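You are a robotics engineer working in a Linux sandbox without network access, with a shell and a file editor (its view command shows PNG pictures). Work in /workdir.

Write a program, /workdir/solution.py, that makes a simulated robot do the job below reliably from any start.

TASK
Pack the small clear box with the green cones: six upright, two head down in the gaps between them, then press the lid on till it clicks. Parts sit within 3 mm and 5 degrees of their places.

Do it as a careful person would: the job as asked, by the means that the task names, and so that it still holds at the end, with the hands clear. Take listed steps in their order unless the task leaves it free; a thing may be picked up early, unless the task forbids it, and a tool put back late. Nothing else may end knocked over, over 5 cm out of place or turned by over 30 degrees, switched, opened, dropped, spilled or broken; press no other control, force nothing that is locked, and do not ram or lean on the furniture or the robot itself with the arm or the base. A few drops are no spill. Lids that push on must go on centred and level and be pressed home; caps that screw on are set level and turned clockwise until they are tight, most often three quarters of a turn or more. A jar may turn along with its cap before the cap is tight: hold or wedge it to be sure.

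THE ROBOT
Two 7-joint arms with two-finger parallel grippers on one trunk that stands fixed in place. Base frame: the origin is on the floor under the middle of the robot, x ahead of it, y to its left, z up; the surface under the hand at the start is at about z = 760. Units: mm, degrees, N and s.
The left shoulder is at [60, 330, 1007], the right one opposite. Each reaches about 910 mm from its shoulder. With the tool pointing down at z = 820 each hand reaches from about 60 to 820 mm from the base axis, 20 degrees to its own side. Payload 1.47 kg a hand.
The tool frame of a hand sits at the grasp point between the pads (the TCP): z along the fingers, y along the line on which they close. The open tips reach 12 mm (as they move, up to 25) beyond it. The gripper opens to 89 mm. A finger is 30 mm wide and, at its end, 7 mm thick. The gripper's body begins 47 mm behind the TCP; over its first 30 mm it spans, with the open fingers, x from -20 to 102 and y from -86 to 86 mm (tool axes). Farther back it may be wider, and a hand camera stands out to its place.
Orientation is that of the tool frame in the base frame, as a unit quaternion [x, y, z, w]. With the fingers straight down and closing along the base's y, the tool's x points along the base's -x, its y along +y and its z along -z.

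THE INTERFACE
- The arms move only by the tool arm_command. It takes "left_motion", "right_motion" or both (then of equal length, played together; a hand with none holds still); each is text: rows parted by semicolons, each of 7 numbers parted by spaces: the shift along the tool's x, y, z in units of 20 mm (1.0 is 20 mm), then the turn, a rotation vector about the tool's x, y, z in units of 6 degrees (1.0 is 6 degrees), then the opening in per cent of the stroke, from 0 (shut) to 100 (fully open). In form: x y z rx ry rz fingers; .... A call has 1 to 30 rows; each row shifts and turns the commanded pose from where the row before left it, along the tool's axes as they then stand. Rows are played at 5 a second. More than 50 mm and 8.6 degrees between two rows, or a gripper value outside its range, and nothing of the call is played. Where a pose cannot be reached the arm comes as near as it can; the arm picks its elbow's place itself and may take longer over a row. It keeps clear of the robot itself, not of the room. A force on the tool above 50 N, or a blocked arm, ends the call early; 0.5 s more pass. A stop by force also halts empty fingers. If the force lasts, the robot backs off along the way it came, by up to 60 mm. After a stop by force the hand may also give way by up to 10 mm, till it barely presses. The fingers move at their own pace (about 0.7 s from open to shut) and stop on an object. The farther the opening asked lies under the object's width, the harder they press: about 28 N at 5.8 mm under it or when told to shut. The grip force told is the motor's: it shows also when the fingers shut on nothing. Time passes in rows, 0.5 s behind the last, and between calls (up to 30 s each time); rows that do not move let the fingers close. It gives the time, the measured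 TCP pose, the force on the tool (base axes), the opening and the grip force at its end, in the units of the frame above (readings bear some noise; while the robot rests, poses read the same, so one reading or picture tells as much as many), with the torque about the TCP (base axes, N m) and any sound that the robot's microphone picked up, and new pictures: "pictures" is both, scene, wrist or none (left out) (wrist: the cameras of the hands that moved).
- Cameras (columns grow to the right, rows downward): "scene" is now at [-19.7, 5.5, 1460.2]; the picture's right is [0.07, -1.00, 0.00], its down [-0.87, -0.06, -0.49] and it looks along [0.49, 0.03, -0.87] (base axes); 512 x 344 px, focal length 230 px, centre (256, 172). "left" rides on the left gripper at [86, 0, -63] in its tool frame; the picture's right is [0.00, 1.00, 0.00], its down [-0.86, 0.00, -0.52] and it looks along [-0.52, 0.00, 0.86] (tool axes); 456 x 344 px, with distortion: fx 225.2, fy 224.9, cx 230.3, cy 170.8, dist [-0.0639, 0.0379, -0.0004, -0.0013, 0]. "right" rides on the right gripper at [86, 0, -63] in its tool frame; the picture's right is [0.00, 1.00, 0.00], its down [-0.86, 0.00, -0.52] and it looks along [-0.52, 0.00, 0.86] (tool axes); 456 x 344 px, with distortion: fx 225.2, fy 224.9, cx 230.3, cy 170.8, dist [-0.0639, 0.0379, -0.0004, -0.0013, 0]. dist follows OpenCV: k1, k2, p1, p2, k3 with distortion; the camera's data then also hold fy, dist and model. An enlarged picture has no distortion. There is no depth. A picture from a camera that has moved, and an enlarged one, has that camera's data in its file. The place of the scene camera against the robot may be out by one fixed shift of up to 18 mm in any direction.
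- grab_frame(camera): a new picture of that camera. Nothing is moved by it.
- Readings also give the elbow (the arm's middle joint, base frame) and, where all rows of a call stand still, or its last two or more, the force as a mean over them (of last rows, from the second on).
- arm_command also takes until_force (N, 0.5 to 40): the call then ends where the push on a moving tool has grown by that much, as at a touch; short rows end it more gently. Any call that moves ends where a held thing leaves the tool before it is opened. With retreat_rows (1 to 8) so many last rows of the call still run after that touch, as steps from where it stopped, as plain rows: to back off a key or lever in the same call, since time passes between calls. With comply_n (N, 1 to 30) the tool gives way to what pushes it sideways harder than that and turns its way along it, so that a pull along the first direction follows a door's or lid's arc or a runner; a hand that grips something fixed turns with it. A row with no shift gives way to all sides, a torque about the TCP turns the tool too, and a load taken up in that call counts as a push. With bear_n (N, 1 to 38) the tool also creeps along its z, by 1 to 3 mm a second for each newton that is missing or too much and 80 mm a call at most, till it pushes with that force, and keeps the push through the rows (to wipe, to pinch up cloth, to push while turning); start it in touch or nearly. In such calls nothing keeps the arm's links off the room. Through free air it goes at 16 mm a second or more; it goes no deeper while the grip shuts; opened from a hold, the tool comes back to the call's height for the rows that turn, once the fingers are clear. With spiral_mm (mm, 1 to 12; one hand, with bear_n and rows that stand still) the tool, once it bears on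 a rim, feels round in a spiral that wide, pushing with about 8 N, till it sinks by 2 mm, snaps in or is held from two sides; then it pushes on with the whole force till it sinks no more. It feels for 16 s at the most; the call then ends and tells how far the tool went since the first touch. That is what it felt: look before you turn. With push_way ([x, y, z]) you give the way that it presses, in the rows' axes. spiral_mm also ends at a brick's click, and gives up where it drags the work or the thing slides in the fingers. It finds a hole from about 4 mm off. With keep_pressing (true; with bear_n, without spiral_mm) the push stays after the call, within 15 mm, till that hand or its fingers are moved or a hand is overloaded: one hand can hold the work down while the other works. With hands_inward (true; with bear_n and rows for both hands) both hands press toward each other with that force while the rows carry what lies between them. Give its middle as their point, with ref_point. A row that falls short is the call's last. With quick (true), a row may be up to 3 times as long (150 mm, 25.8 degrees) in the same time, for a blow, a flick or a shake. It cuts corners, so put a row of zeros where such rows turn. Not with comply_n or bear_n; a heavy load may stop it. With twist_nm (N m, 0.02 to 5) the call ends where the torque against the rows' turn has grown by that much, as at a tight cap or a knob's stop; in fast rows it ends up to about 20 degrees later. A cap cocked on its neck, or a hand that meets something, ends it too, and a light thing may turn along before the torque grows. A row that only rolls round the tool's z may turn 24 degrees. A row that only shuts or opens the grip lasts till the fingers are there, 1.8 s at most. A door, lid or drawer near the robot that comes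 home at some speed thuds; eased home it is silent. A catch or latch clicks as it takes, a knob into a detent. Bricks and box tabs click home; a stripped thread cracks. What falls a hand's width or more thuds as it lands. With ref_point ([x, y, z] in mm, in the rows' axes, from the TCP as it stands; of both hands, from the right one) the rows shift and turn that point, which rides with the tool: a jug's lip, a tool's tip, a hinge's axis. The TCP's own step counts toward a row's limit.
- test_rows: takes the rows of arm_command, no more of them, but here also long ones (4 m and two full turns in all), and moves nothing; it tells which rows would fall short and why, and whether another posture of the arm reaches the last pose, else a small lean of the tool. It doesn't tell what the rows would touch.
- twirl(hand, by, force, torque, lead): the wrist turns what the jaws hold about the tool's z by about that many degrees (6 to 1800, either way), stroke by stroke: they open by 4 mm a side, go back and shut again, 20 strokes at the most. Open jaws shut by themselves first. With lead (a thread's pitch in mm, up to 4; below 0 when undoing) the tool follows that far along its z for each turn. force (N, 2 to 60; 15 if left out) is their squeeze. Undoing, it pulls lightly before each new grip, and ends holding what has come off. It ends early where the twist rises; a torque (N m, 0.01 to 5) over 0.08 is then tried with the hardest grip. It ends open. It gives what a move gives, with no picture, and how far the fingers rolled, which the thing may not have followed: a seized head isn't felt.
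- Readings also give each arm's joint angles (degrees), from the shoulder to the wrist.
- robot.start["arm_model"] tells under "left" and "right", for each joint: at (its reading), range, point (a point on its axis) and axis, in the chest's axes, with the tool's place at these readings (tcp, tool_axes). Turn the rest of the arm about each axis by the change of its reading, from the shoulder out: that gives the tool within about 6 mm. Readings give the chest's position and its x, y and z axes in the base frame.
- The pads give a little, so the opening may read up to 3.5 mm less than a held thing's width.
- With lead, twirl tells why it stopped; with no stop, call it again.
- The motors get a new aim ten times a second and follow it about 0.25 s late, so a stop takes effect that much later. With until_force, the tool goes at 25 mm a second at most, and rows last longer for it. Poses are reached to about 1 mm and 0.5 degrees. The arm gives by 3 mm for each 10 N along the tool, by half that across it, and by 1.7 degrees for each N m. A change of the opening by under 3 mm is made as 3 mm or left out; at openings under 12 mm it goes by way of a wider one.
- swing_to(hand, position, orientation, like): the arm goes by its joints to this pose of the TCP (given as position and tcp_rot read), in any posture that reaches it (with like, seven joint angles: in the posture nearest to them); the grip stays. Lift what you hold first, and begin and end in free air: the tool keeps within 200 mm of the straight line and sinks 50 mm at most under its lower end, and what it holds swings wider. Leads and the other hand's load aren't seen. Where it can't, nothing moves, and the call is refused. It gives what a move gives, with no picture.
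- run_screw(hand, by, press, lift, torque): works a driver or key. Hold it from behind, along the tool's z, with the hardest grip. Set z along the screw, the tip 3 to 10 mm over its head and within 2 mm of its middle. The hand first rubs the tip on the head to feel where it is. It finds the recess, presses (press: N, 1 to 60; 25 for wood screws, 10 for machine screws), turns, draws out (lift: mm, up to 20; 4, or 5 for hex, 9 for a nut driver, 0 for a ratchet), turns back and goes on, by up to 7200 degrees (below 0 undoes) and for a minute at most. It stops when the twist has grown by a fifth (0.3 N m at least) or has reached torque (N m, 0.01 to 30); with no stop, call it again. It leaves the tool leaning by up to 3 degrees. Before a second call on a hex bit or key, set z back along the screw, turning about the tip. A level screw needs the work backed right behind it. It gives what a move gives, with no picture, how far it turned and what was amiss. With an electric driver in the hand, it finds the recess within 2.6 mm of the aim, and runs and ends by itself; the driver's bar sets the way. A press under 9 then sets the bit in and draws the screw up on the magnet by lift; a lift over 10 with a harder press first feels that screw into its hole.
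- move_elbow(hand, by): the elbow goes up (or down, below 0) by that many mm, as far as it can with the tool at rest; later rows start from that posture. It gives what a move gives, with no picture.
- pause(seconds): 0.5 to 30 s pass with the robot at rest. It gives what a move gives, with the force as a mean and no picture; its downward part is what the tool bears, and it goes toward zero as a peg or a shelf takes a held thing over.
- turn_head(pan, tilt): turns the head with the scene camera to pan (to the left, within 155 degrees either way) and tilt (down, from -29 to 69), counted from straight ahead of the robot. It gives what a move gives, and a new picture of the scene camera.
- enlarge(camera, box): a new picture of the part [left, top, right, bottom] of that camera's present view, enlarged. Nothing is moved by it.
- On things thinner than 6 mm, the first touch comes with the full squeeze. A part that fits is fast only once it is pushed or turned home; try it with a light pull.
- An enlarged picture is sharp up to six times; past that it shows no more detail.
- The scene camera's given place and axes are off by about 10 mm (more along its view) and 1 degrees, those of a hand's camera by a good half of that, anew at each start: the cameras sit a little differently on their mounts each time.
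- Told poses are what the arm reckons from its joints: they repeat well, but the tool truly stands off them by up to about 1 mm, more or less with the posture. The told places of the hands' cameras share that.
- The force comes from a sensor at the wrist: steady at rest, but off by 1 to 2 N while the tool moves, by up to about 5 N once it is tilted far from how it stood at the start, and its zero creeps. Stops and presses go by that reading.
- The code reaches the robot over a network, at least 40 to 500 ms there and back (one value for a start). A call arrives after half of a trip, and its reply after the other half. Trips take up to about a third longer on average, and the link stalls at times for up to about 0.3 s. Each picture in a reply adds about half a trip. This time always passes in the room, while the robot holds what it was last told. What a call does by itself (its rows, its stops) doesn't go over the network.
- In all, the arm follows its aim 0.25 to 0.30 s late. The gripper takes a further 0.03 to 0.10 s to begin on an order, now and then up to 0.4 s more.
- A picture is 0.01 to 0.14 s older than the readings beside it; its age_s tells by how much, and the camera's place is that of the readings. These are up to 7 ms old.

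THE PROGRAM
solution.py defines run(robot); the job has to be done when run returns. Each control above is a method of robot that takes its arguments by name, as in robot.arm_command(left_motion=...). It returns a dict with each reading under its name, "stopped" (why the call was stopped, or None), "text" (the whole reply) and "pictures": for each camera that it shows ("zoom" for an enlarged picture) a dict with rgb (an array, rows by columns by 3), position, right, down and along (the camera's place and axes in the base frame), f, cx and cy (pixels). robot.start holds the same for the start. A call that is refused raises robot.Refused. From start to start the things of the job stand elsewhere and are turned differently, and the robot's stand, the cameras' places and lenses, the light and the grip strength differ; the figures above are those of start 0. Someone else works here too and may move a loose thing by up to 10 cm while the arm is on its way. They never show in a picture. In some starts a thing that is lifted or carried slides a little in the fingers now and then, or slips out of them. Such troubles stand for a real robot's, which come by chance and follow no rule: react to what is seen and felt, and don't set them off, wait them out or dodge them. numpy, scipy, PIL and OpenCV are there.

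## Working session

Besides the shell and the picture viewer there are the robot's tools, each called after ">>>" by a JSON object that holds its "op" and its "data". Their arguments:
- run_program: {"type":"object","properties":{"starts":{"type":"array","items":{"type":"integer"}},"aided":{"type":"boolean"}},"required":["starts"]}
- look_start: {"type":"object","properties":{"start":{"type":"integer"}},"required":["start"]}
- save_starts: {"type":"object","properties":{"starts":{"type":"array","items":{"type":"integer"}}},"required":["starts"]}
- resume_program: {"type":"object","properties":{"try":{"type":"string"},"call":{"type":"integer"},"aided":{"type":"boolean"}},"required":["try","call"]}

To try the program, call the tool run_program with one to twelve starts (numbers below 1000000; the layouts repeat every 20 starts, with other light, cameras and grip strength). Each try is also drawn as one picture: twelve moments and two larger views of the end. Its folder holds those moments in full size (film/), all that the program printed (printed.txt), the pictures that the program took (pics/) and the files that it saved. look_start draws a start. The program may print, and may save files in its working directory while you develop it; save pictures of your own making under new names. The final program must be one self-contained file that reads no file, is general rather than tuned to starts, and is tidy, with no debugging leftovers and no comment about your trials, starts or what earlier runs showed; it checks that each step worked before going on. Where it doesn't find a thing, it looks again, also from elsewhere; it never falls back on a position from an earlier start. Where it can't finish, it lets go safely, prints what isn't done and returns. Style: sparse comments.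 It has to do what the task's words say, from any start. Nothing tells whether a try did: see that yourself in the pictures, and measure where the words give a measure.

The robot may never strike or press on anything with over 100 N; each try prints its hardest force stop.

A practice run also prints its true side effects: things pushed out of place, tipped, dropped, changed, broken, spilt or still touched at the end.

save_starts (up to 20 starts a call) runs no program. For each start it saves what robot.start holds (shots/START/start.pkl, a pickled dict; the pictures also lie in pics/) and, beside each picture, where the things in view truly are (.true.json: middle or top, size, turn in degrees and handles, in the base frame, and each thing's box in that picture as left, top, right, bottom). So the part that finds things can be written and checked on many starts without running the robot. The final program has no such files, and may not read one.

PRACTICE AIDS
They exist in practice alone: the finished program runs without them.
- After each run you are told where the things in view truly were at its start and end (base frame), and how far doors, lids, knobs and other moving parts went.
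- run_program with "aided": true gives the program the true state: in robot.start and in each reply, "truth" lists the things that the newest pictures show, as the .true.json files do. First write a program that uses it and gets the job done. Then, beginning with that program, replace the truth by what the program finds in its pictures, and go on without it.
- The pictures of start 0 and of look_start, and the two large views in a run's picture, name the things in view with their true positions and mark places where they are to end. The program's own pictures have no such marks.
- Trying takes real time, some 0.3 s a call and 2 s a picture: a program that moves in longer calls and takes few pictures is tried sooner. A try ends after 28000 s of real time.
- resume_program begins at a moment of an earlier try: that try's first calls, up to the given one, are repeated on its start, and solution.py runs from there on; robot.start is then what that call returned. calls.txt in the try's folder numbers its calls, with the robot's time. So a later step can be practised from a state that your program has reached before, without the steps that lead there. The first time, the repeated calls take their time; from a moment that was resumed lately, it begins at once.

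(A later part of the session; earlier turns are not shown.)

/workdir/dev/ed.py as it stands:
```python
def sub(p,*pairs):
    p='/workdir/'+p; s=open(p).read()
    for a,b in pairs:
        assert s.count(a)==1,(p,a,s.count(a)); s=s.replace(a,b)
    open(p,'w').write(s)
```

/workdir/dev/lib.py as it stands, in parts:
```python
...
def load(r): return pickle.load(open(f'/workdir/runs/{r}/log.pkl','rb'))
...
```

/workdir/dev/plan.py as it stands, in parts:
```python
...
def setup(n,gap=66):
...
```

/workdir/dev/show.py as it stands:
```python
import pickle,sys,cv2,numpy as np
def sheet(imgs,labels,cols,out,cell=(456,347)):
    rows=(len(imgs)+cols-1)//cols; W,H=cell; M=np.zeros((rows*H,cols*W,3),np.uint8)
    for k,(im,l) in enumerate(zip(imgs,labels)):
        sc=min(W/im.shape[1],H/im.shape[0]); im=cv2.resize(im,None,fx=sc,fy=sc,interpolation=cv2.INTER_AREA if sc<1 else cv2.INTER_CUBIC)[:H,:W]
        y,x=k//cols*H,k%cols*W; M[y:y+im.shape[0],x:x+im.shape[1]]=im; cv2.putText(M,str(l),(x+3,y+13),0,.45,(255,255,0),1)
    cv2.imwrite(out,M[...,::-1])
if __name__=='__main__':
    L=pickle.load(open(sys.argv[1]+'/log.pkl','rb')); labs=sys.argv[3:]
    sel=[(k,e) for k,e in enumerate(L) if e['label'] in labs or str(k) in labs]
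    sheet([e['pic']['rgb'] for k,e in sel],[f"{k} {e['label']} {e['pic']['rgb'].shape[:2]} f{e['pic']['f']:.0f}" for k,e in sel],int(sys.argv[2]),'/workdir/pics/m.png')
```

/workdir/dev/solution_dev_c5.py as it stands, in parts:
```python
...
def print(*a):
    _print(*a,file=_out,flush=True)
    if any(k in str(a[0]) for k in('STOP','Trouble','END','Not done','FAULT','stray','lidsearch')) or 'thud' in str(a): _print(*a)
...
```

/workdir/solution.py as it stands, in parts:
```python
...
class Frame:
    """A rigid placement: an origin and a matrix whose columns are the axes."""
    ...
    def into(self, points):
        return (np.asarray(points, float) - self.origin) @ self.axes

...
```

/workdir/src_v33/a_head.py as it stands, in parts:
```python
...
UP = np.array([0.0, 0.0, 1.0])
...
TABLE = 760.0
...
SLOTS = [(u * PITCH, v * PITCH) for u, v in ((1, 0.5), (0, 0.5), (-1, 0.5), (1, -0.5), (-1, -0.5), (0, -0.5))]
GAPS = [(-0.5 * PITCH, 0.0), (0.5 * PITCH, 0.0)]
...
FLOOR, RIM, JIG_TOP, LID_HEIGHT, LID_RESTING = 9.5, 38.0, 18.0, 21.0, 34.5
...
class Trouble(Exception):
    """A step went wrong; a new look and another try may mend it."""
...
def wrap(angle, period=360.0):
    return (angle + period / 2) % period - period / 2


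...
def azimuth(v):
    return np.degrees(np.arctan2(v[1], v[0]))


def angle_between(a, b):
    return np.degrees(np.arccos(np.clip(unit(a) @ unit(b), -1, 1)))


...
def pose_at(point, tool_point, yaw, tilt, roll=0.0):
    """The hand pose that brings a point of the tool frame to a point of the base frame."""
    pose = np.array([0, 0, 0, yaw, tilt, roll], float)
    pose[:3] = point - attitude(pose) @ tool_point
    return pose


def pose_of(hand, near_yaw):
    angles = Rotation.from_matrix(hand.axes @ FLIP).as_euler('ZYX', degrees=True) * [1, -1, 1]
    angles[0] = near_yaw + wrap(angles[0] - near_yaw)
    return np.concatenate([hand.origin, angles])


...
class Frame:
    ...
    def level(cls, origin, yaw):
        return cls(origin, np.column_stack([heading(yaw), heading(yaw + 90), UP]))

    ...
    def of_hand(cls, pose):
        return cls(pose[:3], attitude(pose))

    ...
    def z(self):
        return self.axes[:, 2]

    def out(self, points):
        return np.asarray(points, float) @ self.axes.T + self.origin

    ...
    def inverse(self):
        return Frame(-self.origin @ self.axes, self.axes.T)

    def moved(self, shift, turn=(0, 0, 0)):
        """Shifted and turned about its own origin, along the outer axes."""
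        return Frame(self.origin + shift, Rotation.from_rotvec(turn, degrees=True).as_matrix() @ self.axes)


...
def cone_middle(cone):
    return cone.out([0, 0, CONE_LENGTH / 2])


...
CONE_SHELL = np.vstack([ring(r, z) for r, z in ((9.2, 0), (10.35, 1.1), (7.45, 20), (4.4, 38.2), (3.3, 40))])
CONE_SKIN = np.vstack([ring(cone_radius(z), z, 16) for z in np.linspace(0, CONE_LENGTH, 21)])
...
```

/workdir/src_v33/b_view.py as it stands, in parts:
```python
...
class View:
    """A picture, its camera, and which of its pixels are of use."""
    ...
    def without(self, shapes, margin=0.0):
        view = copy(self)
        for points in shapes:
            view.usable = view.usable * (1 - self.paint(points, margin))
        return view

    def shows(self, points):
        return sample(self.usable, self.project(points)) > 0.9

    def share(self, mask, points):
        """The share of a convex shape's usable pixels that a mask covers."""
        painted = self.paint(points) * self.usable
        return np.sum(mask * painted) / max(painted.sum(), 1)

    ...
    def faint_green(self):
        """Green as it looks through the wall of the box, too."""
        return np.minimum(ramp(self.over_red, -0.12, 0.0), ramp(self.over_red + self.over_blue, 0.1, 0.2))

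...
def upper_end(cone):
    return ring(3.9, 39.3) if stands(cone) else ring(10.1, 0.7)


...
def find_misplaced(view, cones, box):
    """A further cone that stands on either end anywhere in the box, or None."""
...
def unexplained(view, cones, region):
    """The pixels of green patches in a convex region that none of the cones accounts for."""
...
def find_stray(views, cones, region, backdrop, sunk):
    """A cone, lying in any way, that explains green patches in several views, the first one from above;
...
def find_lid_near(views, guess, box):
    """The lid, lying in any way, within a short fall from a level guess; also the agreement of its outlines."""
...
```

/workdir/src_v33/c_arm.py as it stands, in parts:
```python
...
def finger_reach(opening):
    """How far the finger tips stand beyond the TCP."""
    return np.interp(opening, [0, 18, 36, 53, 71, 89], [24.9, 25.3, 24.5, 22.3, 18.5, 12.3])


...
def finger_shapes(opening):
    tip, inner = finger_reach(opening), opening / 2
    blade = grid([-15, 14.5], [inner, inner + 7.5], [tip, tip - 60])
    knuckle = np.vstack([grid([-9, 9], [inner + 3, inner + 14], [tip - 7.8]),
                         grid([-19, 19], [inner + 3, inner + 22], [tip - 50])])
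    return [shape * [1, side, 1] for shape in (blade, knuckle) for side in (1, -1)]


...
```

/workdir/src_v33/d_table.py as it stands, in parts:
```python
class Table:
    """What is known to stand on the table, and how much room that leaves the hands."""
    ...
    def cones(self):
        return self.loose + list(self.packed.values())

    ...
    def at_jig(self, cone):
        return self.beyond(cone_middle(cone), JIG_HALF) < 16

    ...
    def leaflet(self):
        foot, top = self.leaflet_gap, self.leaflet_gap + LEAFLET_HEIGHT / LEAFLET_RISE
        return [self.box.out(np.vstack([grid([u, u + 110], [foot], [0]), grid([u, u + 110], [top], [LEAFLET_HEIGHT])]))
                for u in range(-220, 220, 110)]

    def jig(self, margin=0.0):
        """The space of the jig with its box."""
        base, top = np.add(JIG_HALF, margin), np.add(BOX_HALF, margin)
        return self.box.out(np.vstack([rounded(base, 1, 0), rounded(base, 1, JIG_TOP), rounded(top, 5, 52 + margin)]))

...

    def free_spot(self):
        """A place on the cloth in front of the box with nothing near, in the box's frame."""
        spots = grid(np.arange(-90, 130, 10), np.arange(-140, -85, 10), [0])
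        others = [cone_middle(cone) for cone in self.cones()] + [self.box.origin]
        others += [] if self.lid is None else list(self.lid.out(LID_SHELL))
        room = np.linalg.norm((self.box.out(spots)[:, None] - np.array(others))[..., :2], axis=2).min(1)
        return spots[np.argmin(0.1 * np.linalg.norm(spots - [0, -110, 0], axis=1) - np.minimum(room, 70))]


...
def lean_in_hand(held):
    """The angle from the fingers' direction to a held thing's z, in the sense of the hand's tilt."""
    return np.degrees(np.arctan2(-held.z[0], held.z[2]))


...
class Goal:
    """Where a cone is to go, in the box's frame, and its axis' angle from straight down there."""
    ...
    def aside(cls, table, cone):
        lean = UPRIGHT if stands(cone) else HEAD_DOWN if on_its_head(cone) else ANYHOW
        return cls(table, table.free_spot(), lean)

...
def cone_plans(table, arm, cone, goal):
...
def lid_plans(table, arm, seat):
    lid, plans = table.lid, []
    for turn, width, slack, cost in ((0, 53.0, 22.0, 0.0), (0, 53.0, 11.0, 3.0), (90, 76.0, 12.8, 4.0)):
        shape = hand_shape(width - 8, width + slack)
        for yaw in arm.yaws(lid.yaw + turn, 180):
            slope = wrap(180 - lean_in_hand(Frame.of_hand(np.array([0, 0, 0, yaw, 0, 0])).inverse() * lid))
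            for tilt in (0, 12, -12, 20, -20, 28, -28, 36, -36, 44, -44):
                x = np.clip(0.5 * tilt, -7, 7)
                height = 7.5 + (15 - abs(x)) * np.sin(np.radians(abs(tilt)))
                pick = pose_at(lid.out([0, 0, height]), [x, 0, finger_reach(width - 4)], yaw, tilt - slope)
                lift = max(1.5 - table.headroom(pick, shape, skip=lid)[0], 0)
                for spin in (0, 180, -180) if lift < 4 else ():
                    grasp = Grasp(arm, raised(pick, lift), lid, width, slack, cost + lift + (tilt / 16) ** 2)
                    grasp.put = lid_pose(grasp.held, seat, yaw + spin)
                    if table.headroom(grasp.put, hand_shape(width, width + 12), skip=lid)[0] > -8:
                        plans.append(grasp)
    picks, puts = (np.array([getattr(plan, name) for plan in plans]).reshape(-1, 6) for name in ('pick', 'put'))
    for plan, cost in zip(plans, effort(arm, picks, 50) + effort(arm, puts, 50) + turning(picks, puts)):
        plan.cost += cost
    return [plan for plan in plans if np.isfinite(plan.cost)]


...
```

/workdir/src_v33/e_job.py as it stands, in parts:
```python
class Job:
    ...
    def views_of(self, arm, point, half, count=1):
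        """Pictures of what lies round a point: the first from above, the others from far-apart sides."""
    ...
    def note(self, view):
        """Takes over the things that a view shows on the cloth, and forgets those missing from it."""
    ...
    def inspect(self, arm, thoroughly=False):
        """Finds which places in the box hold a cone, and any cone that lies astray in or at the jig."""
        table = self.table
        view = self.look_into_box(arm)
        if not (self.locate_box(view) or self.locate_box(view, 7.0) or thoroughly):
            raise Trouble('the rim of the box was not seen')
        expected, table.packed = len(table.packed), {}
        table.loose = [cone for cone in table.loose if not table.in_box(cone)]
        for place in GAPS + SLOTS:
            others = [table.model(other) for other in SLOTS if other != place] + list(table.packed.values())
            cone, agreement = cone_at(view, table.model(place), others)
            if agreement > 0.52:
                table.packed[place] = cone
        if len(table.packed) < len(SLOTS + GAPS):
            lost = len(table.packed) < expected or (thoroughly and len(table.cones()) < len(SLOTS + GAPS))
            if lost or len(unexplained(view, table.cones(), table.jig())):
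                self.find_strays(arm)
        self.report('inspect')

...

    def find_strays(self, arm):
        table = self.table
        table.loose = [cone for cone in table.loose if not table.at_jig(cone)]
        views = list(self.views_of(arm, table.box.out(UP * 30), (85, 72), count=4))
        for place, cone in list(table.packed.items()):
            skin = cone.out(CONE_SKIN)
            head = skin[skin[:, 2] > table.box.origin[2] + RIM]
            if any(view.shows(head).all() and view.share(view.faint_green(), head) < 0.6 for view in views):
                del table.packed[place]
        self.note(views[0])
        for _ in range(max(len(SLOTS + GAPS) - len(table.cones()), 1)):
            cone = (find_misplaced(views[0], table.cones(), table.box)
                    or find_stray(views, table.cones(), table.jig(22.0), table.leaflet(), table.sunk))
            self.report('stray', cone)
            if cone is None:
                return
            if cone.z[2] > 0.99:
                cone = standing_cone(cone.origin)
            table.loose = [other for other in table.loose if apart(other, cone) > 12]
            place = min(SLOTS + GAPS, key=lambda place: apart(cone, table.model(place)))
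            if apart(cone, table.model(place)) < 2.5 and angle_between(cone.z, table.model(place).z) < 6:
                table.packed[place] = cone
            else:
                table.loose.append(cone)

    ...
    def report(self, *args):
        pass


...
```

```bash
cd /workdir && grep -v "^\[.*\] load" runs/036_start108/report.txt | sed -n '18,60p' | cut -c1-220; cat dev/spy.py | cut -c1-260
```

```text
[150 278s p39] inspect 0.7,0.7 1.0,-0.3 1.1,-0.1 0.2,-0.8 0.4,0.2 -0.2,1.3 - - loose 2 drift [-1.1 -0.1]
[151 278s p39] move [124.4 -68.8   6.8] tilt 99 -> [-11.5   0.    9.5] 0.0 left [ 92.4 -40. ] [59.5 40.9] w 20.8/33.8 cost 7.8
[164 309s p42] put False [ 0.2  0.1 -0.3  0.1 -0.1 -0.2] fall 10.6 pose left [59.6 40.9]
[169 316s p43] inspect 0.9,0.7 1.2,-0.3 1.6,0.0 0.4,-0.8 0.8,0.4 0.2,1.4 0.8,0.5 - loose 1 drift [-1.2 -0.2]
[170 316s p43] move [ 114.4 -122.     7.2] tilt 99 -> [11.5  0.   9.5] 0.0 left [113.2 -55. ] [44.6 25.9] w 20.8/33.8 cost 8.3
FAULT down back 7 at [ 15.8 -10.5  96.3] packed 7
Trouble: the held thing left the fingers
[208 388s p56] stray None
[208 388s p56] inspect 0.9,0.7 1.2,-0.2 1.4,-0.0 0.3,-0.7 - - - - loose 0 drift [-1.2 -0.2]
Trouble: no cone can be taken
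[283 549s p81] stray None
[283 549s p81] inspect 0.9,0.7 1.2,-0.3 1.4,0.1 0.3,-0.8 - - - - loose 0 drift [-1.2 -0.2]
Trouble: no cone can be taken
[340 672s p100] stray None
[340 672s p100] inspect 0.9,0.8 1.3,-0.3 1.5,0.0 0.3,-0.7 - - - - loose 0 drift [-1.2 -0.2]
Trouble: no cone can be taken
[397 792s p119] stray None
[397 792s p119] inspect 0.9,0.7 1.2,-0.3 1.6,0.0 0.3,-0.7 - - - - loose 0 drift [-1.2 -0.2]
Trouble: no cone can be taken
[454 910s p138] stray None
[454 910s p138] inspect 0.9,0.7 1.2,-0.3 1.4,0.0 0.3,-0.8 - - - - loose 0 drift [-1.2 -0.2]
Trouble: no cone can be taken
[511 1031s p157] stray None
[511 1031s p157] inspect 0.9,0.7 1.2,-0.3 1.5,-0.0 0.3,-0.8 - - - - loose 0 drift [-1.2 -0.2]
Trouble: no cone can be taken
[568 1151s p176] stray None
[568 1151s p176] inspect 0.9,0.7 1.2,-0.2 1.4,-0.0 0.3,-0.8 - - - - loose 0 drift [-1.2 -0.2]
Trouble: no cone can be taken
[625 1271s p195] stray None
[625 1271s p195] inspect 0.9,0.7 1.3,-0.2 1.4,-0.0 0.4,-0.8 - - - - loose 0 drift [-1.2 -0.2]
Trouble: no cone can be taken
[682 1391s p214] stray None
[682 1391s p214] inspect 0.9,0.6 1.2,-0.3 1.5,-0.1 0.4,-0.8 - - - - loose 0 drift [-1.2 -0.2]
Trouble: no cone can be taken
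[739 1511s p233] stray None
[739 1511s p233] inspect 0.9,0.7 1.2,-0.3 1.5,-0.1 0.3,-0.8 - - - - loose 0 drift [-1.2 -0.2]
Trouble: no cone can be taken
[796 1631s p252] stray None
[796 1631s p252] inspect 0.9,0.8 1.2,-0.2 1.4,0.0 0.3,-0.8 - - - - loose 0 drift [-1.2 -0.2]
Trouble: no cone can be taken
[853 1751s p271] stray None
[853 1751s p271] inspect 0.9,0.8 1.2,-0.2 1.4,0.1 0.3,-0.7 - - - - loose 0 drift [-1.2 -0.2]
Trouble: no cone can be taken


import pickle as _pk, sys as _sys, time as _time
np.set_printoptions(precision=1,suppress=True,linewidth=220)
_out=open('report.txt','w'); _print=print
def print(*a):
    _print(*a,file=_out,flush=True)
    if any(k in str(a[0]) for k in('STOP','Trouble','END','Not done','FAULT','stray','lidsearch')) or 'thud' in str(a): _print(*a)
FAULTS=globals().get('FAULTS')
class _Spy:
    def __init__(s,robot): s._r=robot; s.start=robot.start; s.Refused=robot.Refused; s.log=[]; s.truth=robot.start.get('truth'); s.t=0; s.job=None; s.n=0
    def __getattr__(s,name):
        f=getattr(s._r,name)
        def g(**kw):
            s.n+=1; r=f(**kw); s.t=r.get('time_s',s.t)
            if r.get('stopped') and 'as much as' not in r['stopped']: print(f'   [{s.n} {s.t:.0f}s] STOP '+r['stopped'][:70])
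            if r.get('heard'): print(f'   [{s.n} {s.t:.0f}s] HEARD',r['heard'])
            for cam,p in (r.get('pictures') or {}).items():
                fr=_sys._getframe(1); names=[]
                while fr: names.append(fr.f_code.co_name); fr=fr.f_back
                names=[n for n in names if n not in('look','look_at_load','look_into_box','g','views_of','<listcomp>')]
                s.truth=r.get('truth'); j=s.job; a=j.active; T=j.table; fz=lambda f:None if f is None else (f.origin,f.axes)
                eye=j.eye if kw.get('camera','scene')=='scene' else a.eye
                s.log.append(dict(n=s.n,label=names[0],cam=kw.get('camera'),pic=p,truth=s.truth,err=eye.error.copy(),box=fz(T.box),lid=fz(T.lid),gap=T.leaflet_gap,trace=fz(j.lid_trace),
                    packed={k:fz(v) for k,v in T.packed.items()},loose=[fz(c) for c in T.loose],
                    pose=None if a is None else a.pose.copy(),width=None if a is None else a.width,mount=None if a is None else fz(a.mount),load=None if a is None else fz(a.load)))
            return r
        return g
def _report(j,kind,*a):
    s=j.robot; tr=s.truth or []; pre=f'[{s.n} {s.t:.0f}s p{len(s.log)-1}] {kind}'; T=j.table; arm=j.active
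    def near(p,name):
        c=[t for t in tr if name in t['name']]
        return min(c,key=lambda t:np.linalg.norm(t['centre']-p)) if c else None
    if kind=='load':
        cone=arm.load_shell is CONE_SHELL; m=[0,0,20 if cone else 10.5]; p=arm.frame.out(a[0].out(m)); t=near(p,'green' if cone else 'lid')
        print(pre,'w%.1f/%.0fN'%(arm.width,arm.squeeze),'moved',a[0].out(m)-arm.load.out(m),'lean %.1f'%wrap(lean_in_hand(a[0])-lean_in_hand(arm.load)),'ag %.2f'%a[1],'' if t is None else f"truth-est {arm.frame.axes.T@(t['centre']-p)} tilt {t['tilt']} est {ang
    elif kind=='inspect':
        print(pre,' '.join('-' if p not in T.packed else '%.1f,%.1f'%tuple(T.box.into(cone_middle(T.packed[p]))[:2]-p) for p in SLOTS+GAPS),'loose',len(T.loose),'drift',arm.drift)
    elif kind in('stray','lidsearch'):
        if a[0] is None: _print(pre,None,file=_out); return
        p=a[0].out([0,0,20 if kind=='stray' else 10.5]); t=near(p,'green' if kind=='stray' else 'lid')
        print(pre,T.box.into(p),'tilt %.0f az %.0f'%(angle_between(a[0].z,UP),azimuth(a[0].z)),*['%.2f'%x for x in a[1:]],'' if t is None else f"truth-est {t['centre']-p} tilt {t['tilt']} yaw {t['yaw']}")
    elif kind=='move': print(pre,T.box.into(cone_middle(a[0])),'tilt %.0f'%angle_between(a[0].z,UP),'->',a[1].spot,a[1].lean,a[2].arm.side,a[2].pick[3:5],a[2].put[3:5],'w %.1f/%.1f cost %.1f'%(a[2].width,a[2].opening,a[2].cost))
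    elif kind=='put': print(pre,a[0],a[1],'fall %.1f'%a[2],'pose',arm.side,arm.pose[3:5])
    elif kind=='lid': print(pre,a[0].origin,'tilt %.1f yaw %.1f ag %.2f'%(angle_between(a[0].z,UP),wrap(a[0].yaw,180),a[1]))
    elif kind=='press':
        if 'snap' in a[2] or a[1][2]>30: print(pre,a[0][:3],a[1])
    else: print(pre,*a)
Job.report=_report
def run(robot):
    spy=_Spy(robot); job=spy.job=Job(spy); t=_time.time()
    if FAULTS: FAULTS(job)
    try: job.run()
    finally:
        try:
            tr=robot.grab_frame(camera='scene').get('truth')
            if tr and job.table.box is not None:
                T=job.table; lid=[t for t in tr if 'lid' in t['name']]; B=[t for t in tr if 'box' in t['name']]+[t for t in lid if job.lid_shut]
                b=Frame.level([*np.mean([x['centre'][:2] for x in B],0),760],T.box.yaw+wrap(B[0]['yaw']-T.box.yaw,180)) if B else T.box
                nom=np.array(SLOTS+GAPS); cs=[t for t in tr if 'green' in t['name']]
                off=[np.linalg.norm(nom-b.into(t['centre'])[:2],axis=1).min() for t in cs]
                print('END off',np.array(off),'tilt',[t['tilt'] for t in cs],'lid',[(int(t['centre'][2]),t['tilt']) for t in lid],'mine',np.array([job.offset(p) for p in SLOTS+GAPS if p in T.packed]))
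        except Exception as e: print('END fail',e)
        print('errors',job.eye.error,[a.eye.error for a in job.arms],'gap',job.table.leaflet_gap,'real %.0fs'%(_time.time()-t)); _pk.dump(spy.log,open('log.pkl','wb'))
```

```bash
cd /workdir && grep -n "^def \|^class " src/b_view.py && sed -n '/^def unexplained/,$p' src/b_view.py
```

```text
5:def nudge(change):
9:def told_camera(picture):
14:def blur(image, sigma):
18:def sample(image, pixels):
22:def ramp(values, low, high):
26:class View:
102:def walk(hull, count):
112:def beads(line, count):
117:class Outline:
156:def descend(residuals, change):
166:def settle(outlines, place, doubt, change, lenience):
177:def fit(outlines, place, doubt, reach):
188:def sliding(frame):
193:def floating(frame, pivot, hand):
201:def rim_outline(view):
205:def cone_outlines(view):
209:def lid_outlines(view, squash=1.0):
214:def find_rim(view, box, radius, depth, turns):
236:def calibrate(outlines, box, box_doubt, mount_doubt):
255:def jig_spots(view):
270:def in_jig(view, box):
274:def leaflet_gap(view, box):
282:def best_match(view, evidence, window, shell, guess, height):
297:def find_things(view, mask, shell, outlines, kinds, height, level):
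325:def find_cones(view, level):
331:def find_lids(view, level):
337:def upper_end(cone):
341:def fit_nearby(outlines, guess):
346:def cone_at(view, guess, others):
359:def cone_under_lid(view, guess):
363:def find_misplaced(view, cones, box):
374:def search(misfit, points, centre, spread):
396:def unexplained(view, cones, region):
405:def find_stray(views, cones, region, backdrop, sunk):
448:def find_lid_near(views, guess, box):
466:class Eye:
def unexplained(view, cones, region):
    """The pixels of green patches in a convex region that none of the cones accounts for."""
    known = view.without([cone.out(CONE_SHELL) for cone in cones], 2.0)
    size = int(3 * view.scale(region)) | 1
    patches = (view.green() * known.usable * view.paint(region) > 0.5).astype(np.uint8)
    pixels = np.argwhere(cv2.morphologyEx(patches, cv2.MORPH_OPEN, np.ones((size, size), np.uint8)))[:, ::-1]
    return pixels if len(pixels) > 30 * view.scale(region) ** 2 else pixels[:0]


def find_stray(views, cones, region, backdrop, sunk):
    """A cone, lying in any way, that explains green patches in several views, the first one from above;
    sunk(points) tells how deep in other things points are."""
    stations = np.linspace(4, 36, 7)
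    radii = cone_radius(stations)
    inner = np.minimum(radii, CONE_LENGTH / 2 - np.abs(stations - CONE_LENGTH / 2)) - 1
    axis = np.outer(stations - CONE_LENGTH / 2, UP)
    clues = []
    for view in views:
        size = int(3 * view.scale(region)) | 1
        plain = view.without(backdrop, 2.0)
        green = ((view.faint_green() * plain.usable + view.green() > 0.4) | (view.usable < 0.5)).astype(np.uint8)
        green = cv2.morphologyEx(green, cv2.MORPH_CLOSE, np.ones((size, size), np.uint8))
        depth = cv2.distanceTransform(green, cv2.DIST_L2, 3) - cv2.distanceTransform(1 - green, cv2.DIST_L2, 3)
        pixels = unexplained(plain, cones, region)
        clues.append((view, depth, pixels[::len(pixels) // 40 + 1]))
    if not len(clues[0][2]) and sum(len(pixels) > 0 for _, _, pixels in clues) < 2:
        return None

    def misfit(points):
        total = np.mean(np.clip(sunk(points, inner), 0, 5) ** 2 + (points[..., 2] - TABLE) / 25, 1)
        for view, depth, pixels in clues:
            at, scale = view.project(points), view.f / view.camera.into(points)[..., 2]
            total += np.mean(np.clip(inner - sample(depth, at) / scale, 0, 5) ** 2, 1)
            if len(pixels):
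                gaps = np.linalg.norm(pixels[:, None, None] - at, axis=3) / scale - radii
                total += np.mean(np.clip(gaps.min(2), 0, 3) ** 2, 0)
        return total

    spots = [view.on_level(pixels, TABLE + 28) for view, _, pixels in clues if len(pixels)]
    centre = Frame(np.median(np.vstack(spots), 0), np.eye(3))
    known = [cone.out(CONE_SHELL) for cone in cones]
    outlines = [Outline(view.without(known, 1.0), view.rgb @ GREEN + 20 * blur(view.faint_green(), 1), CONE_SHELL)
                for view in views]
    fits = []
    for guess in search(misfit, axis, centre, [35, 35, 32, 150, 150, 150]):
        place = floating(guess.moved(-guess.z * CONE_LENGTH / 2), UP * CONE_LENGTH / 2, centre)
        cone, agreement = fit(outlines, place, [2, 2, 2, 7, 7, 7], 3.5)
        fits.append((agreement - 0.04 * misfit(cone_middle(cone) + (axis @ cone.axes.T)[None])[0], cone))
    quality, cone = max(fits, key=lambda item: item[0])
    return cone if quality > -0.3 else None


def find_lid_near(views, guess, box):
    """The lid, lying in any way, within a short fall from a level guess; also the agreement of its outlines."""
    ridges = []
    for view in views:
        scale = view.scale(box.origin)
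        rim = view.paint(box.out(RIM_LINE), 2.5) - view.paint(box.out(RIM_LINE * [0.93, 0.9, 1]))
        ridges.append(view.ridges(scale, 1.2) * (1 - 0.8 * blur(rim, scale)) * view.usable)
    lines = np.vstack([beads(LID_LINE, 28), beads(rounded((39.2, 28.0), 10.5, 1.5), 28)])

    def misfit(points):
        return -sum(sample(ridge, view.project(points)).mean(1) for view, ridge in zip(views, ridges))

    outlines = [outline for view in views for outline in lid_outlines(view)]
    fits = [fit(outlines, floating(lid, UP * 10, box), [2, 2, 2, 4, 4, 4], 3.5)
            for lid in search(misfit, lines, guess, [35, 35, 22, 35, 35, 30])]
    return max(fits, key=lambda item: item[1])


class Eye:
    """A camera that gives enlarged pictures of chosen places."""

    def __init__(self, robot, name):
        self.robot, self.name = robot, name
        self.whole = View(robot.start['pictures'][name])
        self.error, self.cast = np.zeros(6), self.whole.cast

    def look(self, points, told):
        self.whole.camera = told * nudge(self.error)
        pixels = np.clip(self.whole.project(points), 0, self.whole.size)
        middle, half = (pixels.min(0) + pixels.max(0)) / 2, np.maximum(np.ptp(pixels, axis=0) / 2 + 5, 25)
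        box = np.clip([middle - half, middle + half], 0, self.whole.size).astype(int).ravel().tolist()
        view = View(self.robot.enlarge(camera=self.name, box=box)['pictures']['zoom'], self.error, self.cast)
        self.cast = view.cast
        return view
```

```bash
cd /workdir && cat > dev/t80.py <<'P'
import sys,pickle; sys.path.insert(0,'/workdir')
from solution import *
np.set_printoptions(precision=1,suppress=True,linewidth=200)
L=pickle.load(open('runs/036_start108/log.pkl','rb'))
ims=[cv2.resize(L[k]['pic']['rgb'],(456,344)) for k in (52,53,54,55,56)]
box=Frame(*L[52]['box'])
for t in L[53]['truth']:
    if 'green' in t['name']: print(box.into(t['centre']),t['tilt'],t['yaw'])
L=pickle.load(open('runs/036_start103/log.pkl','rb'))
ims+=[cv2.resize(L[k]['pic']['rgb'],(456,344)) for k in (72,)]
cv2.imwrite('dev/o.png',np.vstack([np.hstack(ims[:3]),np.hstack(ims[3:])])[...,::-1])
P
python dev/t80.py
```

```text
[-20.5  11.2  30.3] 0 134.0
[ 23.9 -12.8  30.3] 0 163.0
[24.9 10.7 30.3] 0 172.0
[  1.6 -11.1  30.3] 0 -159.0
[ 2.1 10.5 30.3] 0 -96.0
[-23.1 -10.9  30.3] 0 -10.0
[-2.9 -4.8 57.3] 99 26.0
[-9.9  0.2 30.3] 180 59.0
```

View /workdir/dev/o.png

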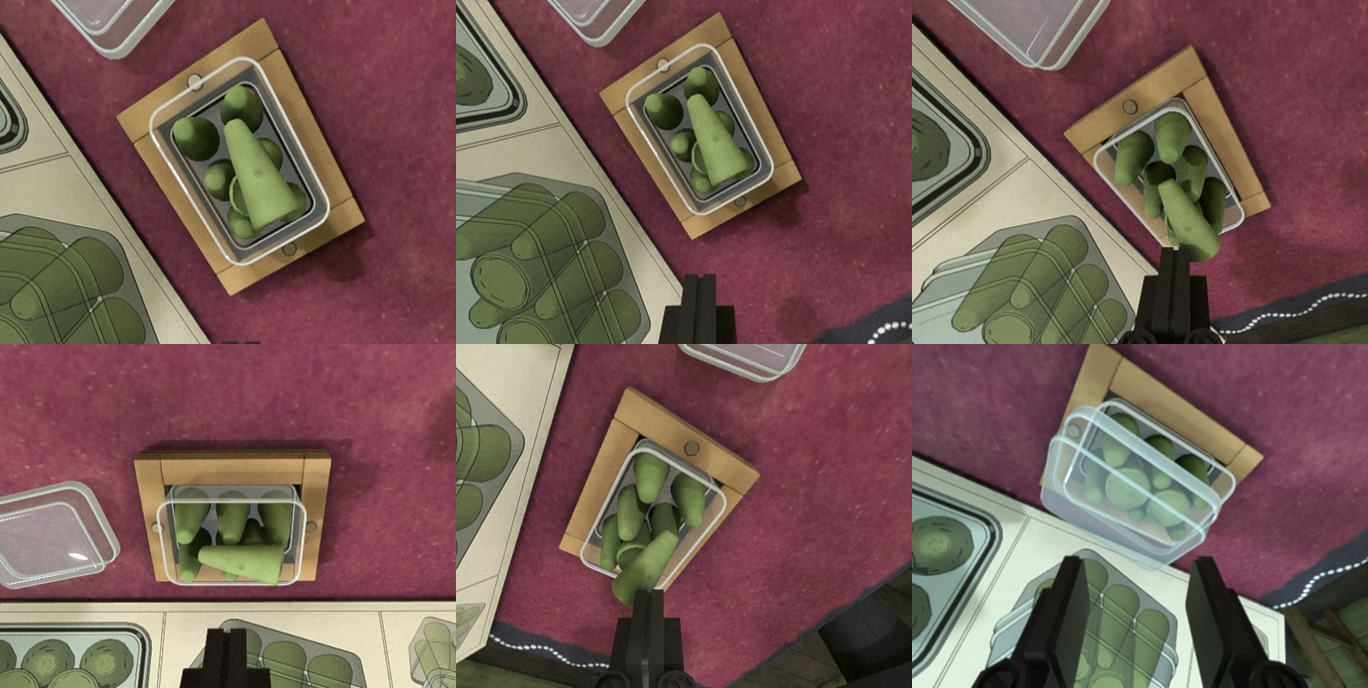

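```bash
cd /workdir && sed -n 1,40p dev/plan.py | cut -c1-200; sed -n 26,100p src/b_view.py; sed -n 337,394p src/b_view.py
```

```text
import sys; sys.path.insert(0,'/workdir/dev')
from lib import *
import json
class Fake:
    def __init__(s,n): s.start=pickle.load(open(f'/workdir/shots/{n}/start.pkl','rb'))
def truth(n):
    seen=[]
    for cam in('scene','left','right'):
        for t in json.load(open(f'/workdir/shots/{n}/pics/000_{cam}.true.json'))['things']:
            if not any(t['name']==o['name'] and np.linalg.norm(np.subtract(t['centre'],o['centre']))<3 for o in seen): seen.append(t)
    return seen
def setup(n,gap=66):
    r=Fake(n); arms=[Arm(r,'left'),Arm(r,'right')]
    for a in arms:
        j=np.array([UPRIGHT_POSTURE]); a.parked_joints=j[0].copy()
        for _ in range(60):
            tcp,axes,J=a.forward(j); turn=Rotation.from_matrix(attitude(a.parking)@axes[0].T).as_rotvec(); miss=np.r_[(a.parking[:3]-tcp[0])/250,turn]
            j=j+np.clip(np.degrees(J[0].T@np.linalg.solve(J[0]@J[0].T+.002*np.eye(6),miss)),-10,10)
        a.parked_joints=j[0]; a.aim=a.parking.copy()
    T=Table(); T.leaflet_gap=gap
    for t in truth(n):
        c=np.array([*t['centre'][:2],760.])
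        if 'box' in t['name']: T.box=Frame.level(c,t['yaw'])
        elif 'lid' in t['name']: T.lid=Frame.level(c,t['yaw'])
        elif 'green' in t['name']: T.loose.append(standing_cone(c) if t['tilt']<10 else lying_cone(c,t['yaw']+180))
    return T,arms
if __name__=='__main__':
  for n in (0,1,4,6,11,15,18):
    T,arms=setup(n)
    if T.box is None: print(n,'no box'); continue
    up=[c for c in T.loose if stands(c)]; T.loose=[c for c in T.loose if not stands(c)]
    for p in SLOTS: T.packed[p]=standing_cone(T.box.out([p[0]*.97,p[1]*.97,FLOOR]))
    out=[]
    for c in T.loose:
        for a in arms:
            g=Goal.in_box(T,GAPS[0]); pl=cone_plans(T,a,c,g); b=min(pl,key=lambda p:p.cost,default=None)
            out.append(f"{a.side[0]}:"+('-' if b is None else '%.1f(%d,%d>%d,%d f%.0f)'%(b.cost,*b.pick[3:5],wrap(b.put[3]-T.box.yaw),b.put[4],b.put[2]-g.pose_for(b.held,b.put[3])[2])))
    T.loose=[]
    if T.lid is not None:
      for a in arms:
class View:
    """A picture, its camera, and which of its pixels are of use."""

    def __init__(self, picture, mount_error=np.zeros(6), cast=(0.0, 0.0)):
        self.rgb = blur(picture['rgb'], 0.7)
        self.size = np.array(self.rgb.shape[1::-1])
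        self.f, self.centre = picture['f'], np.array([picture['cx'], picture['cy']]) - 0.5
        self.told = told_camera(picture)
        self.camera = self.told * nudge(mount_error)
        self.usable = np.pad(np.ones(self.size[::-1] - 4, np.float32), 2)
        red, green, blue = np.log(self.rgb + 8).transpose(2, 0, 1)
        hues = np.stack([green - red, green - blue], -1)
        cloth = hues[(hues[..., 0] < -0.42) & (hues[..., 1] < 0.0) & (self.rgb[..., 0] > 60)]
        self.cast = np.median(cloth, 0) - CLOTH_HUE if len(cloth) > 0.03 * green.size else cast
        self.over_red, self.over_blue = (hues - self.cast).transpose(2, 0, 1)

    def project(self, points):
        seen = self.camera.into(points)
        return seen[..., :2] * self.f / np.maximum(seen[..., 2:], 10) + self.centre

    def on_level(self, pixels, z):
        flat = (np.asarray(pixels, float) - self.centre) / self.f
        rays = np.concatenate([flat, np.ones_like(flat[..., :1])], -1) @ self.camera.axes.T
        return self.camera.origin + rays * (z - self.camera.origin[2]) / np.minimum(rays[..., 2:], -0.02)

    def scale(self, points):
        """Pixels for each mm at the points."""
        return self.f / max(np.mean(self.camera.into(points)[..., 2]), 30)

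    def hull(self, points):
        return ConvexHull(self.project(points))

    def paint(self, points, margin=0.0):
        """The mask of a convex shape, grown by a margin in mm."""
        corners = self.project(points)[:, None] + ring(margin * self.scale(points), 0, 8)[:, :2]
        corners = cv2.convexHull(np.round(corners.reshape(-1, 2) * 8).astype(np.int32))
        return cv2.fillConvexPoly(np.zeros(self.size[::-1], np.float32), corners, 1.0, cv2.LINE_8, 3)

    def without(self, shapes, margin=0.0):
        view = copy(self)
        for points in shapes:
            view.usable = view.usable * (1 - self.paint(points, margin))
        return view

    def shows(self, points):
        return sample(self.usable, self.project(points)) > 0.9

    def share(self, mask, points):
        """The share of a convex shape's usable pixels that a mask covers."""
        painted = self.paint(points) * self.usable
        return np.sum(mask * painted) / max(painted.sum(), 1)

    def ridges(self, scale, softness):
        """Where thin pale lines run."""
        pale = self.rgb @ PALE
        return blur(np.clip(blur(pale, 0.4 * scale) - blur(pale, 1.5 * scale), 0, 6), softness * scale)

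    def green(self):
        return np.minimum(ramp(self.over_red, -0.12, 0.0), ramp(self.over_red + self.over_blue, 0.3, 0.55))

    def faint_green(self):
        """Green as it looks through the wall of the box, too."""
        return np.minimum(ramp(self.over_red, -0.12, 0.0), ramp(self.over_red + self.over_blue, 0.1, 0.2))

    def wood(self):
        warm = np.minimum(ramp(self.over_red, -0.65, -0.5), ramp(self.over_red, -0.05, -0.13))
        return np.minimum(warm, ramp(self.over_blue, 0.15, 0.3))

    def cloth(self):
        return np.minimum(ramp(self.over_red, -0.3, -0.45), ramp(self.over_blue, 0.25, 0.1))

    def pale(self):
        grey = np.minimum(ramp(self.over_red, -0.43, -0.31), ramp(self.over_blue, 0.35, 0.2))
        return np.minimum(grey, ramp(self.rgb[..., 1], 55, 75))

def upper_end(cone):
    return ring(3.9, 39.3) if stands(cone) else ring(10.1, 0.7)


def fit_nearby(outlines, guess):
    fits = [fit(outlines, sliding(guess.moved(shift)), [1.5, 1.5, 0.1, 1], 1.8) for shift in ring(1.6, 0, 5)]
    return max(fits, key=lambda item: item[1])


def cone_at(view, guess, others):
    """The cone that a view from above shows within a few mm of a guess in the box, and its outlines' agreement."""
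    green = view.faint_green()
    if view.share(green, guess.out(CONE_SHELL)) < 0.55:
        return guess, 0.0
    outlines = [Outline(view, view.rgb @ BRIGHT + 20 * view.green(), upper_end(guess))]
    if stands(guess):
        clear = view.without([other.out(CONE_SHELL) for other in others], 0.6)
        outlines.append(Outline(clear, 50 * ramp(view.over_red + view.over_blue, 0.08, 0.4), CONE_SHELL))
    cone, agreement = fit_nearby(outlines, guess)
    return cone, agreement * (view.share(green, cone.out(CONE_SHELL)) > 0.85)


def cone_under_lid(view, guess):
    return fit_nearby([Outline(view, view.rgb @ (3 * BRIGHT + 2 * GREEN), upper_end(guess))], guess)


def find_misplaced(view, cones, box):
    """A further cone that stands on either end anywhere in the box, or None."""
    green = view.faint_green()
    feet = box.out(grid(np.arange(-30, 31, 3), np.arange(-18, 19, 3), [FLOOR]))
    guesses = [kind(foot) for foot in feet for kind in (standing_cone, inverted_cone)]
    guesses = [guess for guess in guesses if all(apart(guess, cone) > 12 for cone in cones)]
    fits = [cone_at(view, guess, cones) for guess in guesses if view.share(green, guess.out(CONE_SHELL)) > 0.85]
    cone, agreement = max(fits, key=lambda item: item[1], default=(None, 0))
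    return cone if agreement > 0.7 else None


def search(misfit, points, centre, spread):
    """Placements of the points, shifted and turned from a frame by up to the spread, with the least misfit."""
    def cost(changes):
        turns = Rotation.from_rotvec(changes[:, 3:], degrees=True).as_matrix()
        return misfit(centre.out(points @ turns.transpose(0, 2, 1) + changes[:, None, :3]))

    random = np.random.default_rng(0)
    trials = random.uniform(-1, 1, (30000, 6)) * spread
    best = trials[np.argsort(np.concatenate([cost(part) for part in np.split(trials, 10)]))[:80]]
    for size in np.geomspace(7, 0.7, 12):
        trials = best[:, None] + random.normal(size=(80, 30, 6)) * size * [1, 1, 1, 2, 2, 2]
        trials[:, 0] = best
        costs = cost(trials.reshape(-1, 6)).reshape(80, 30)
        best = trials[np.arange(80), np.argmin(costs, 1)]
    found = []
    for change in best[np.argsort(costs.min(1))]:
        frame = centre * nudge(change)
        if all(np.linalg.norm(frame.out(points) - other.out(points), axis=1).max() > 7 for other in found):
            found.append(frame)
    return found[:4]
```

```bash
cd /workdir && cat dev/lib.py | cut -c1-200 | head -30; cat > dev/t81.py <<'P'
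from plan import *
import time
def tab(e):
    T=Table(); T.box=Frame(*e['box']); T.leaflet_gap=e['gap']; T.packed={k:Frame(*v) for k,v in e['packed'].items()}; T.loose=[Frame(*v) for v in e['loose']]
    T.lid=None if e['lid'] is None else Frame(*e['lid']); return T
def vw(e):
    v=View(e['pic'],e['err']); v.hand=v.told*Frame(*e['mount']).inverse()
    return v.without([v.hand.out(s) for s in finger_shapes(e['width'])])
if __name__=='__main__':
    L=pickle.load(open('/workdir/runs/036_start108/log.pkl','rb'))
    T=tab(L[52]); print(len(T.packed),len(tab(L[53]).packed)); views=[vw(L[k]) for k in range(53,57)]
    t=time.time(); c=find_stray(views,T.cones(),T.jig(22.),T.leaflet(),T.sunk); print(time.time()-t, None if c is None else (T.box.into(cone_middle(c)),angle_between(c.z,UP),azimuth(c.z)))
    _,arms=setup(8); T.loose=[c]
    for a in arms:
        pl=sorted(cone_plans(T,a,c,Goal.aside(T,c)),key=lambda p:p.cost); print([(round(p.cost,1),p.pick[3:5],round(p.width)) for p in pl[:4]])
    L=pickle.load(open('/workdir/runs/036_start103/log.pkl','rb'))
    _,arms=setup(3)
    for k in (64,73):
        T=tab(L[k]); views=[vw(L[i]) for i in range(k-2,k+1)]; tr=Frame(*L[k]['trace'])
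        T.lid,ag=find_lid_near(views,Frame.level([*tr.origin[:2],TABLE+22],tr.yaw),T.box); print(ag,T.box.into(T.lid.origin),T.lid.z@T.box.axes*100,T.lid.yaw-T.box.yaw)
        for a in arms:
            pl=sorted(lid_plans(T,a,T.box.moved(UP*LID_RESTING)),key=lambda p:p.cost); print([(round(p.cost,1),p.pick[3:5],p.put[3:],round(p.width)) for p in pl[:4]])
P
cd dev; python t81.py
```

```text
import pickle,sys,time,glob,os
from multiprocessing import Pool
sys.path.insert(0,'/workdir/dev')
from show import sheet
for _f in sorted(glob.glob('/workdir/src/[a-d]_*.py')): exec(compile(open(_f).read(),_f,'exec'))
np.set_printoptions(precision=2,suppress=True,linewidth=200)
def load(r): return pickle.load(open(f'/workdir/runs/{r}/log.pkl','rb'))
def draw(view,shapes,outlines=(),k=2):
    im=cv2.resize(np.clip(view.rgb,0,255).astype(np.uint8),None,fx=k,fy=k,interpolation=cv2.INTER_CUBIC)
    for P in shapes:
        h=view.hull(P); cv2.polylines(im,[np.round(((h.points[h.vertices]+.5)*k-.5)*16).astype(np.int32)],True,(255,0,0),1,cv2.LINE_AA,4)
    for o in outlines:
        for p,w in zip(o.pixels,o.weights):
            if w>0: cv2.circle(im,tuple(np.round((p+.5)*k-.5).astype(int).tolist()),1,(0,int(255*w),255),-1)
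    return im
def true_box(L):
    b=[t for e in L for t in e['truth'] or [] if 'box' in t['name']][0]; return Frame.level([*b['centre'][:2],760],b['yaw'])
RIM_LINE=rounded((37.35,25.85),8.5,RIM)
def mount_of(run,side):
    n=int(run.split('start')[1]); s=pickle.load(open(f'/workdir/shots/{n%20}/start.pkl','rb'))
    hand=Frame(s[side+'_position'],Rotation.from_quat(s[side+'_tcp_rot']).as_matrix())
    return hand.inverse()*told_camera(s['pictures'][side])
def calib(L,off=(0,0,0)):
    box=true_box(L).moved(off); outs=[]
    for e in L:
        if e['label']=='calib':
            b,a,o=find_rim(View(e['pic']),box,30,range(-8,9,4),(-8,0,8)); outs.append(o)
    b,err,ag=calibrate(outs,box,[20,20,.7,5])
    return b,err
7 4
1.0394861698150635 (array([-4.55, -4.04, 57.59]), np.float64(99.3777756847173), np.float64(-78.41373948880944))
[(np.float64(1.1), array([101.59,   0.  ]), 20), (np.float64(1.1), array([281.59,   0.  ]), 20), (np.float64(1.6), array([281.59,   0.  ]), 20), (np.float64(1.6), array([101.59,   0.  ]), 20)]
[(np.float64(1.8), array([-78.41, -18.  ]), 20), (np.float64(1.8), array([-258.41,   18.  ]), 20), (np.float64(2.4), array([-258.41,   18.  ]), 20), (np.float64(2.5), array([-78.41, -18.  ]), 20)]
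0.8376043815698987 [ 5.56  4.75 36.45] [19.46 33.65 92.14] 181.82787590716117
[(np.float64(4.6), array([96.59, 24.56]), array([ 98.78,  11.32, -19.67]), 53), (np.float64(4.6), array([276.59, -24.56]), array([278.78, -11.32,  19.67]), 53), (np.float64(5.1), array([96.59, 32.56]), array([101.61,  18.84, -20.41]), 53), (np.float64(5.1), array([276.59, -32.56]), array([281.61, -18.84,  20.41]), 53)]
[(np.float64(4.7), array([-83.41, -24.56]), array([-81.22, -11.32,  19.67]), 53), (np.float64(5.5), array([-263.41,   24.56]), array([-261.22,   11.32,  -19.67]), 53), (np.float64(5.6), array([-263.41,   32.56]), array([-258.39,   18.84,  -20.41]), 53), (np.float64(5.6), array([-83.41, -32.56]), array([-78.39, -18.84,  20.41]), 53)]
0.8924799799799801 [ 6.24  6.93 36.04] [20.76 34.18 91.65] 178.97583472792755
[]
[]
```

```bash
cd /workdir && python - <<'P'
import sys; sys.path.insert(0,'dev')
from ed import sub
sub('src/d_table.py',
("""            slope = wrap(180 - lean_in_hand(Frame.of_hand(np.array([0, 0, 0, yaw, 0, 0])).inverse() * lid))
""",""),
("""                pick = pose_at(lid.out([0, 0, height]), [x, 0, finger_reach(width - 4)], yaw, tilt - slope)
""","""                on_lid = pose_at(UP * height, [x, 0, finger_reach(width - 4)], yaw - lid.yaw, tilt)
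                pick = pose_of(lid * Frame.of_hand(on_lid), yaw)
"""),
("""    def free_spot(self):""","""    def stray_in(self, views):
        return find_stray(views, self.cones(), self.jig(22.0), self.leaflet(), self.sunk)

    def free_spot(self):"""))
sub('src/e_job.py',
("""        expected, table.packed = len(table.packed), {}
""","""        expected, table.packed = table.packed, {}
"""),
("""            lost = len(table.packed) < expected or (thoroughly and len(table.cones()) < len(SLOTS + GAPS))
            if lost or len(unexplained(view, table.cones(), table.jig())):
                self.find_strays(arm)
""","""            unseen = {place: cone for place, cone in expected.items() if place not in table.packed}
            lost = thoroughly and len(table.cones()) < len(SLOTS + GAPS)
            if unseen or lost or len(unexplained(view, table.cones(), table.jig())):
                self.find_strays(arm, unseen)
"""),
("""    def find_strays(self, arm):
        table = self.table
        table.loose = [cone for cone in table.loose if not table.at_jig(cone)]
        views = list(self.views_of(arm, table.box.out(UP * 30), (85, 72), count=4))
        for place, cone in list(table.packed.items()):
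            skin = cone.out(CONE_SKIN)
            head = skin[skin[:, 2] > table.box.origin[2] + RIM]
            if any(view.shows(head).all() and view.share(view.faint_green(), head) < 0.6 for view in views):
                del table.packed[place]
        self.note(views[0])
        for _ in range(max(len(SLOTS + GAPS) - len(table.cones()), 1)):
            cone = (find_misplaced(views[0], table.cones(), table.box)
                    or find_stray(views, table.cones(), table.jig(22.0), table.leaflet(), table.sunk))
""","""    def green_in(self, views, cone):
        \"\"\"Whether no view speaks against a cone that stands out of the box there.\"\"\"
        skin = cone.out(CONE_SKIN)
        head = skin[skin[:, 2] > self.table.box.origin[2] + RIM]
        return not any(view.shows(head).all() and view.share(view.faint_green(), head) < 0.6 for view in views)

    def find_cover(self, views, unseen):
        \"\"\"Looks for a cone that lies on top of packed ones and hides them.\"\"\"
        table, before = self.table, copy(self.table)
        before.packed = {**table.packed, **unseen}
        cover = before.stray_in(views)
        self.report('stray', cover)
        if cover is None or cone_middle(cover)[2] < table.box.origin[2] + RIM:
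            return
        beside = views[0].without([cover.out(CONE_SHELL)], 2.0)
        hidden = {place: cone for place, cone in unseen.items() if not beside.shows(cone.out(upper_end(cone))).all()}
        if hidden:
            table.packed.update(hidden)
            table.loose.append(cover)

    def find_strays(self, arm, unseen):
        table = self.table
        table.loose = [cone for cone in table.loose if not table.at_jig(cone)]
        views = list(self.views_of(arm, table.box.out(UP * 30), (85, 72), count=4))
        if not views:
            raise Trouble('no view of the jig is in reach')
        table.packed, unseen = ({place: cone for place, cone in cones.items() if self.green_in(views, cone)}
                                for cones in (table.packed, unseen))
        self.note(views[0])
        if unseen:
            self.find_cover(views, unseen)
        for _ in range(max(len(SLOTS + GAPS) - len(table.cones()), 1)):
            cone = find_misplaced(views[0], table.cones(), table.box) or table.stray_in(views)
"""))
P
./build.sh dev/f_dl.py dev/faults.py dev/spy.py; cd dev; python t81.py | tail -6
```

```text
1975 lines; longest 303
0.8376043815698987 [ 5.56  4.75 36.45] [19.46 33.65 92.14] 181.82787590716117
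[(np.float64(0.7), array([280.53,  -1.21]), array([274.76,  12.  ,  -0.  ]), 53), (np.float64(0.7), array([100.53,   1.21]), array([ 94.76, -12.  ,  -0.  ]), 53), (np.float64(0.9), array([92.29, 23.84]), array([94.76, 12.  ,  0.  ]), 53), (np.float64(0.9), array([272.29, -23.84]), array([274.76, -12.  ,   0.  ]), 53)]
[(np.float64(0.7), array([-79.47,  -1.21]), array([-85.24,  12.  ,  -0.  ]), 53), (np.float64(0.7), array([-259.47,    1.21]), array([-265.24,  -12.  ,   -0.  ]), 53), (np.float64(0.9), array([-87.71, -23.84]), array([-85.24, -12.  ,   0.  ]), 53), (np.float64(0.9), array([-267.71,   23.84]), array([-265.24,   12.  ,    0.  ]), 53)]
0.8924799799799801 [ 6.24  6.93 36.04] [20.76 34.18 91.65] 178.97583472792755
[(np.float64(0.7), array([277.86,  -1.11]), array([274.76,  12.  ,   0.  ]), 53), (np.float64(0.7), array([97.86,  1.11]), array([ 94.76, -12.  ,   0.  ]), 53), (np.float64(1.7), array([100.57,  -6.42]), array([ 94.76, -20.  ,   0.  ]), 53), (np.float64(1.7), array([280.57,   6.42]), array([274.76,  20.  ,  -0.  ]), 53)]
[(np.float64(0.7), array([-82.14,  -1.11]), array([-85.24,  12.  ,  -0.  ]), 53), (np.float64(1.7), array([-79.43,   6.42]), array([-85.24,  20.  ,  -0.  ]), 53), (np.float64(1.7), array([-259.43,   -6.42]), array([-265.24,  -20.  ,    0.  ]), 53), (np.float64(2.2), array([-82.14,  -1.11]), array([-265.24,   12.  ,   -0.  ]), 53)]
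```

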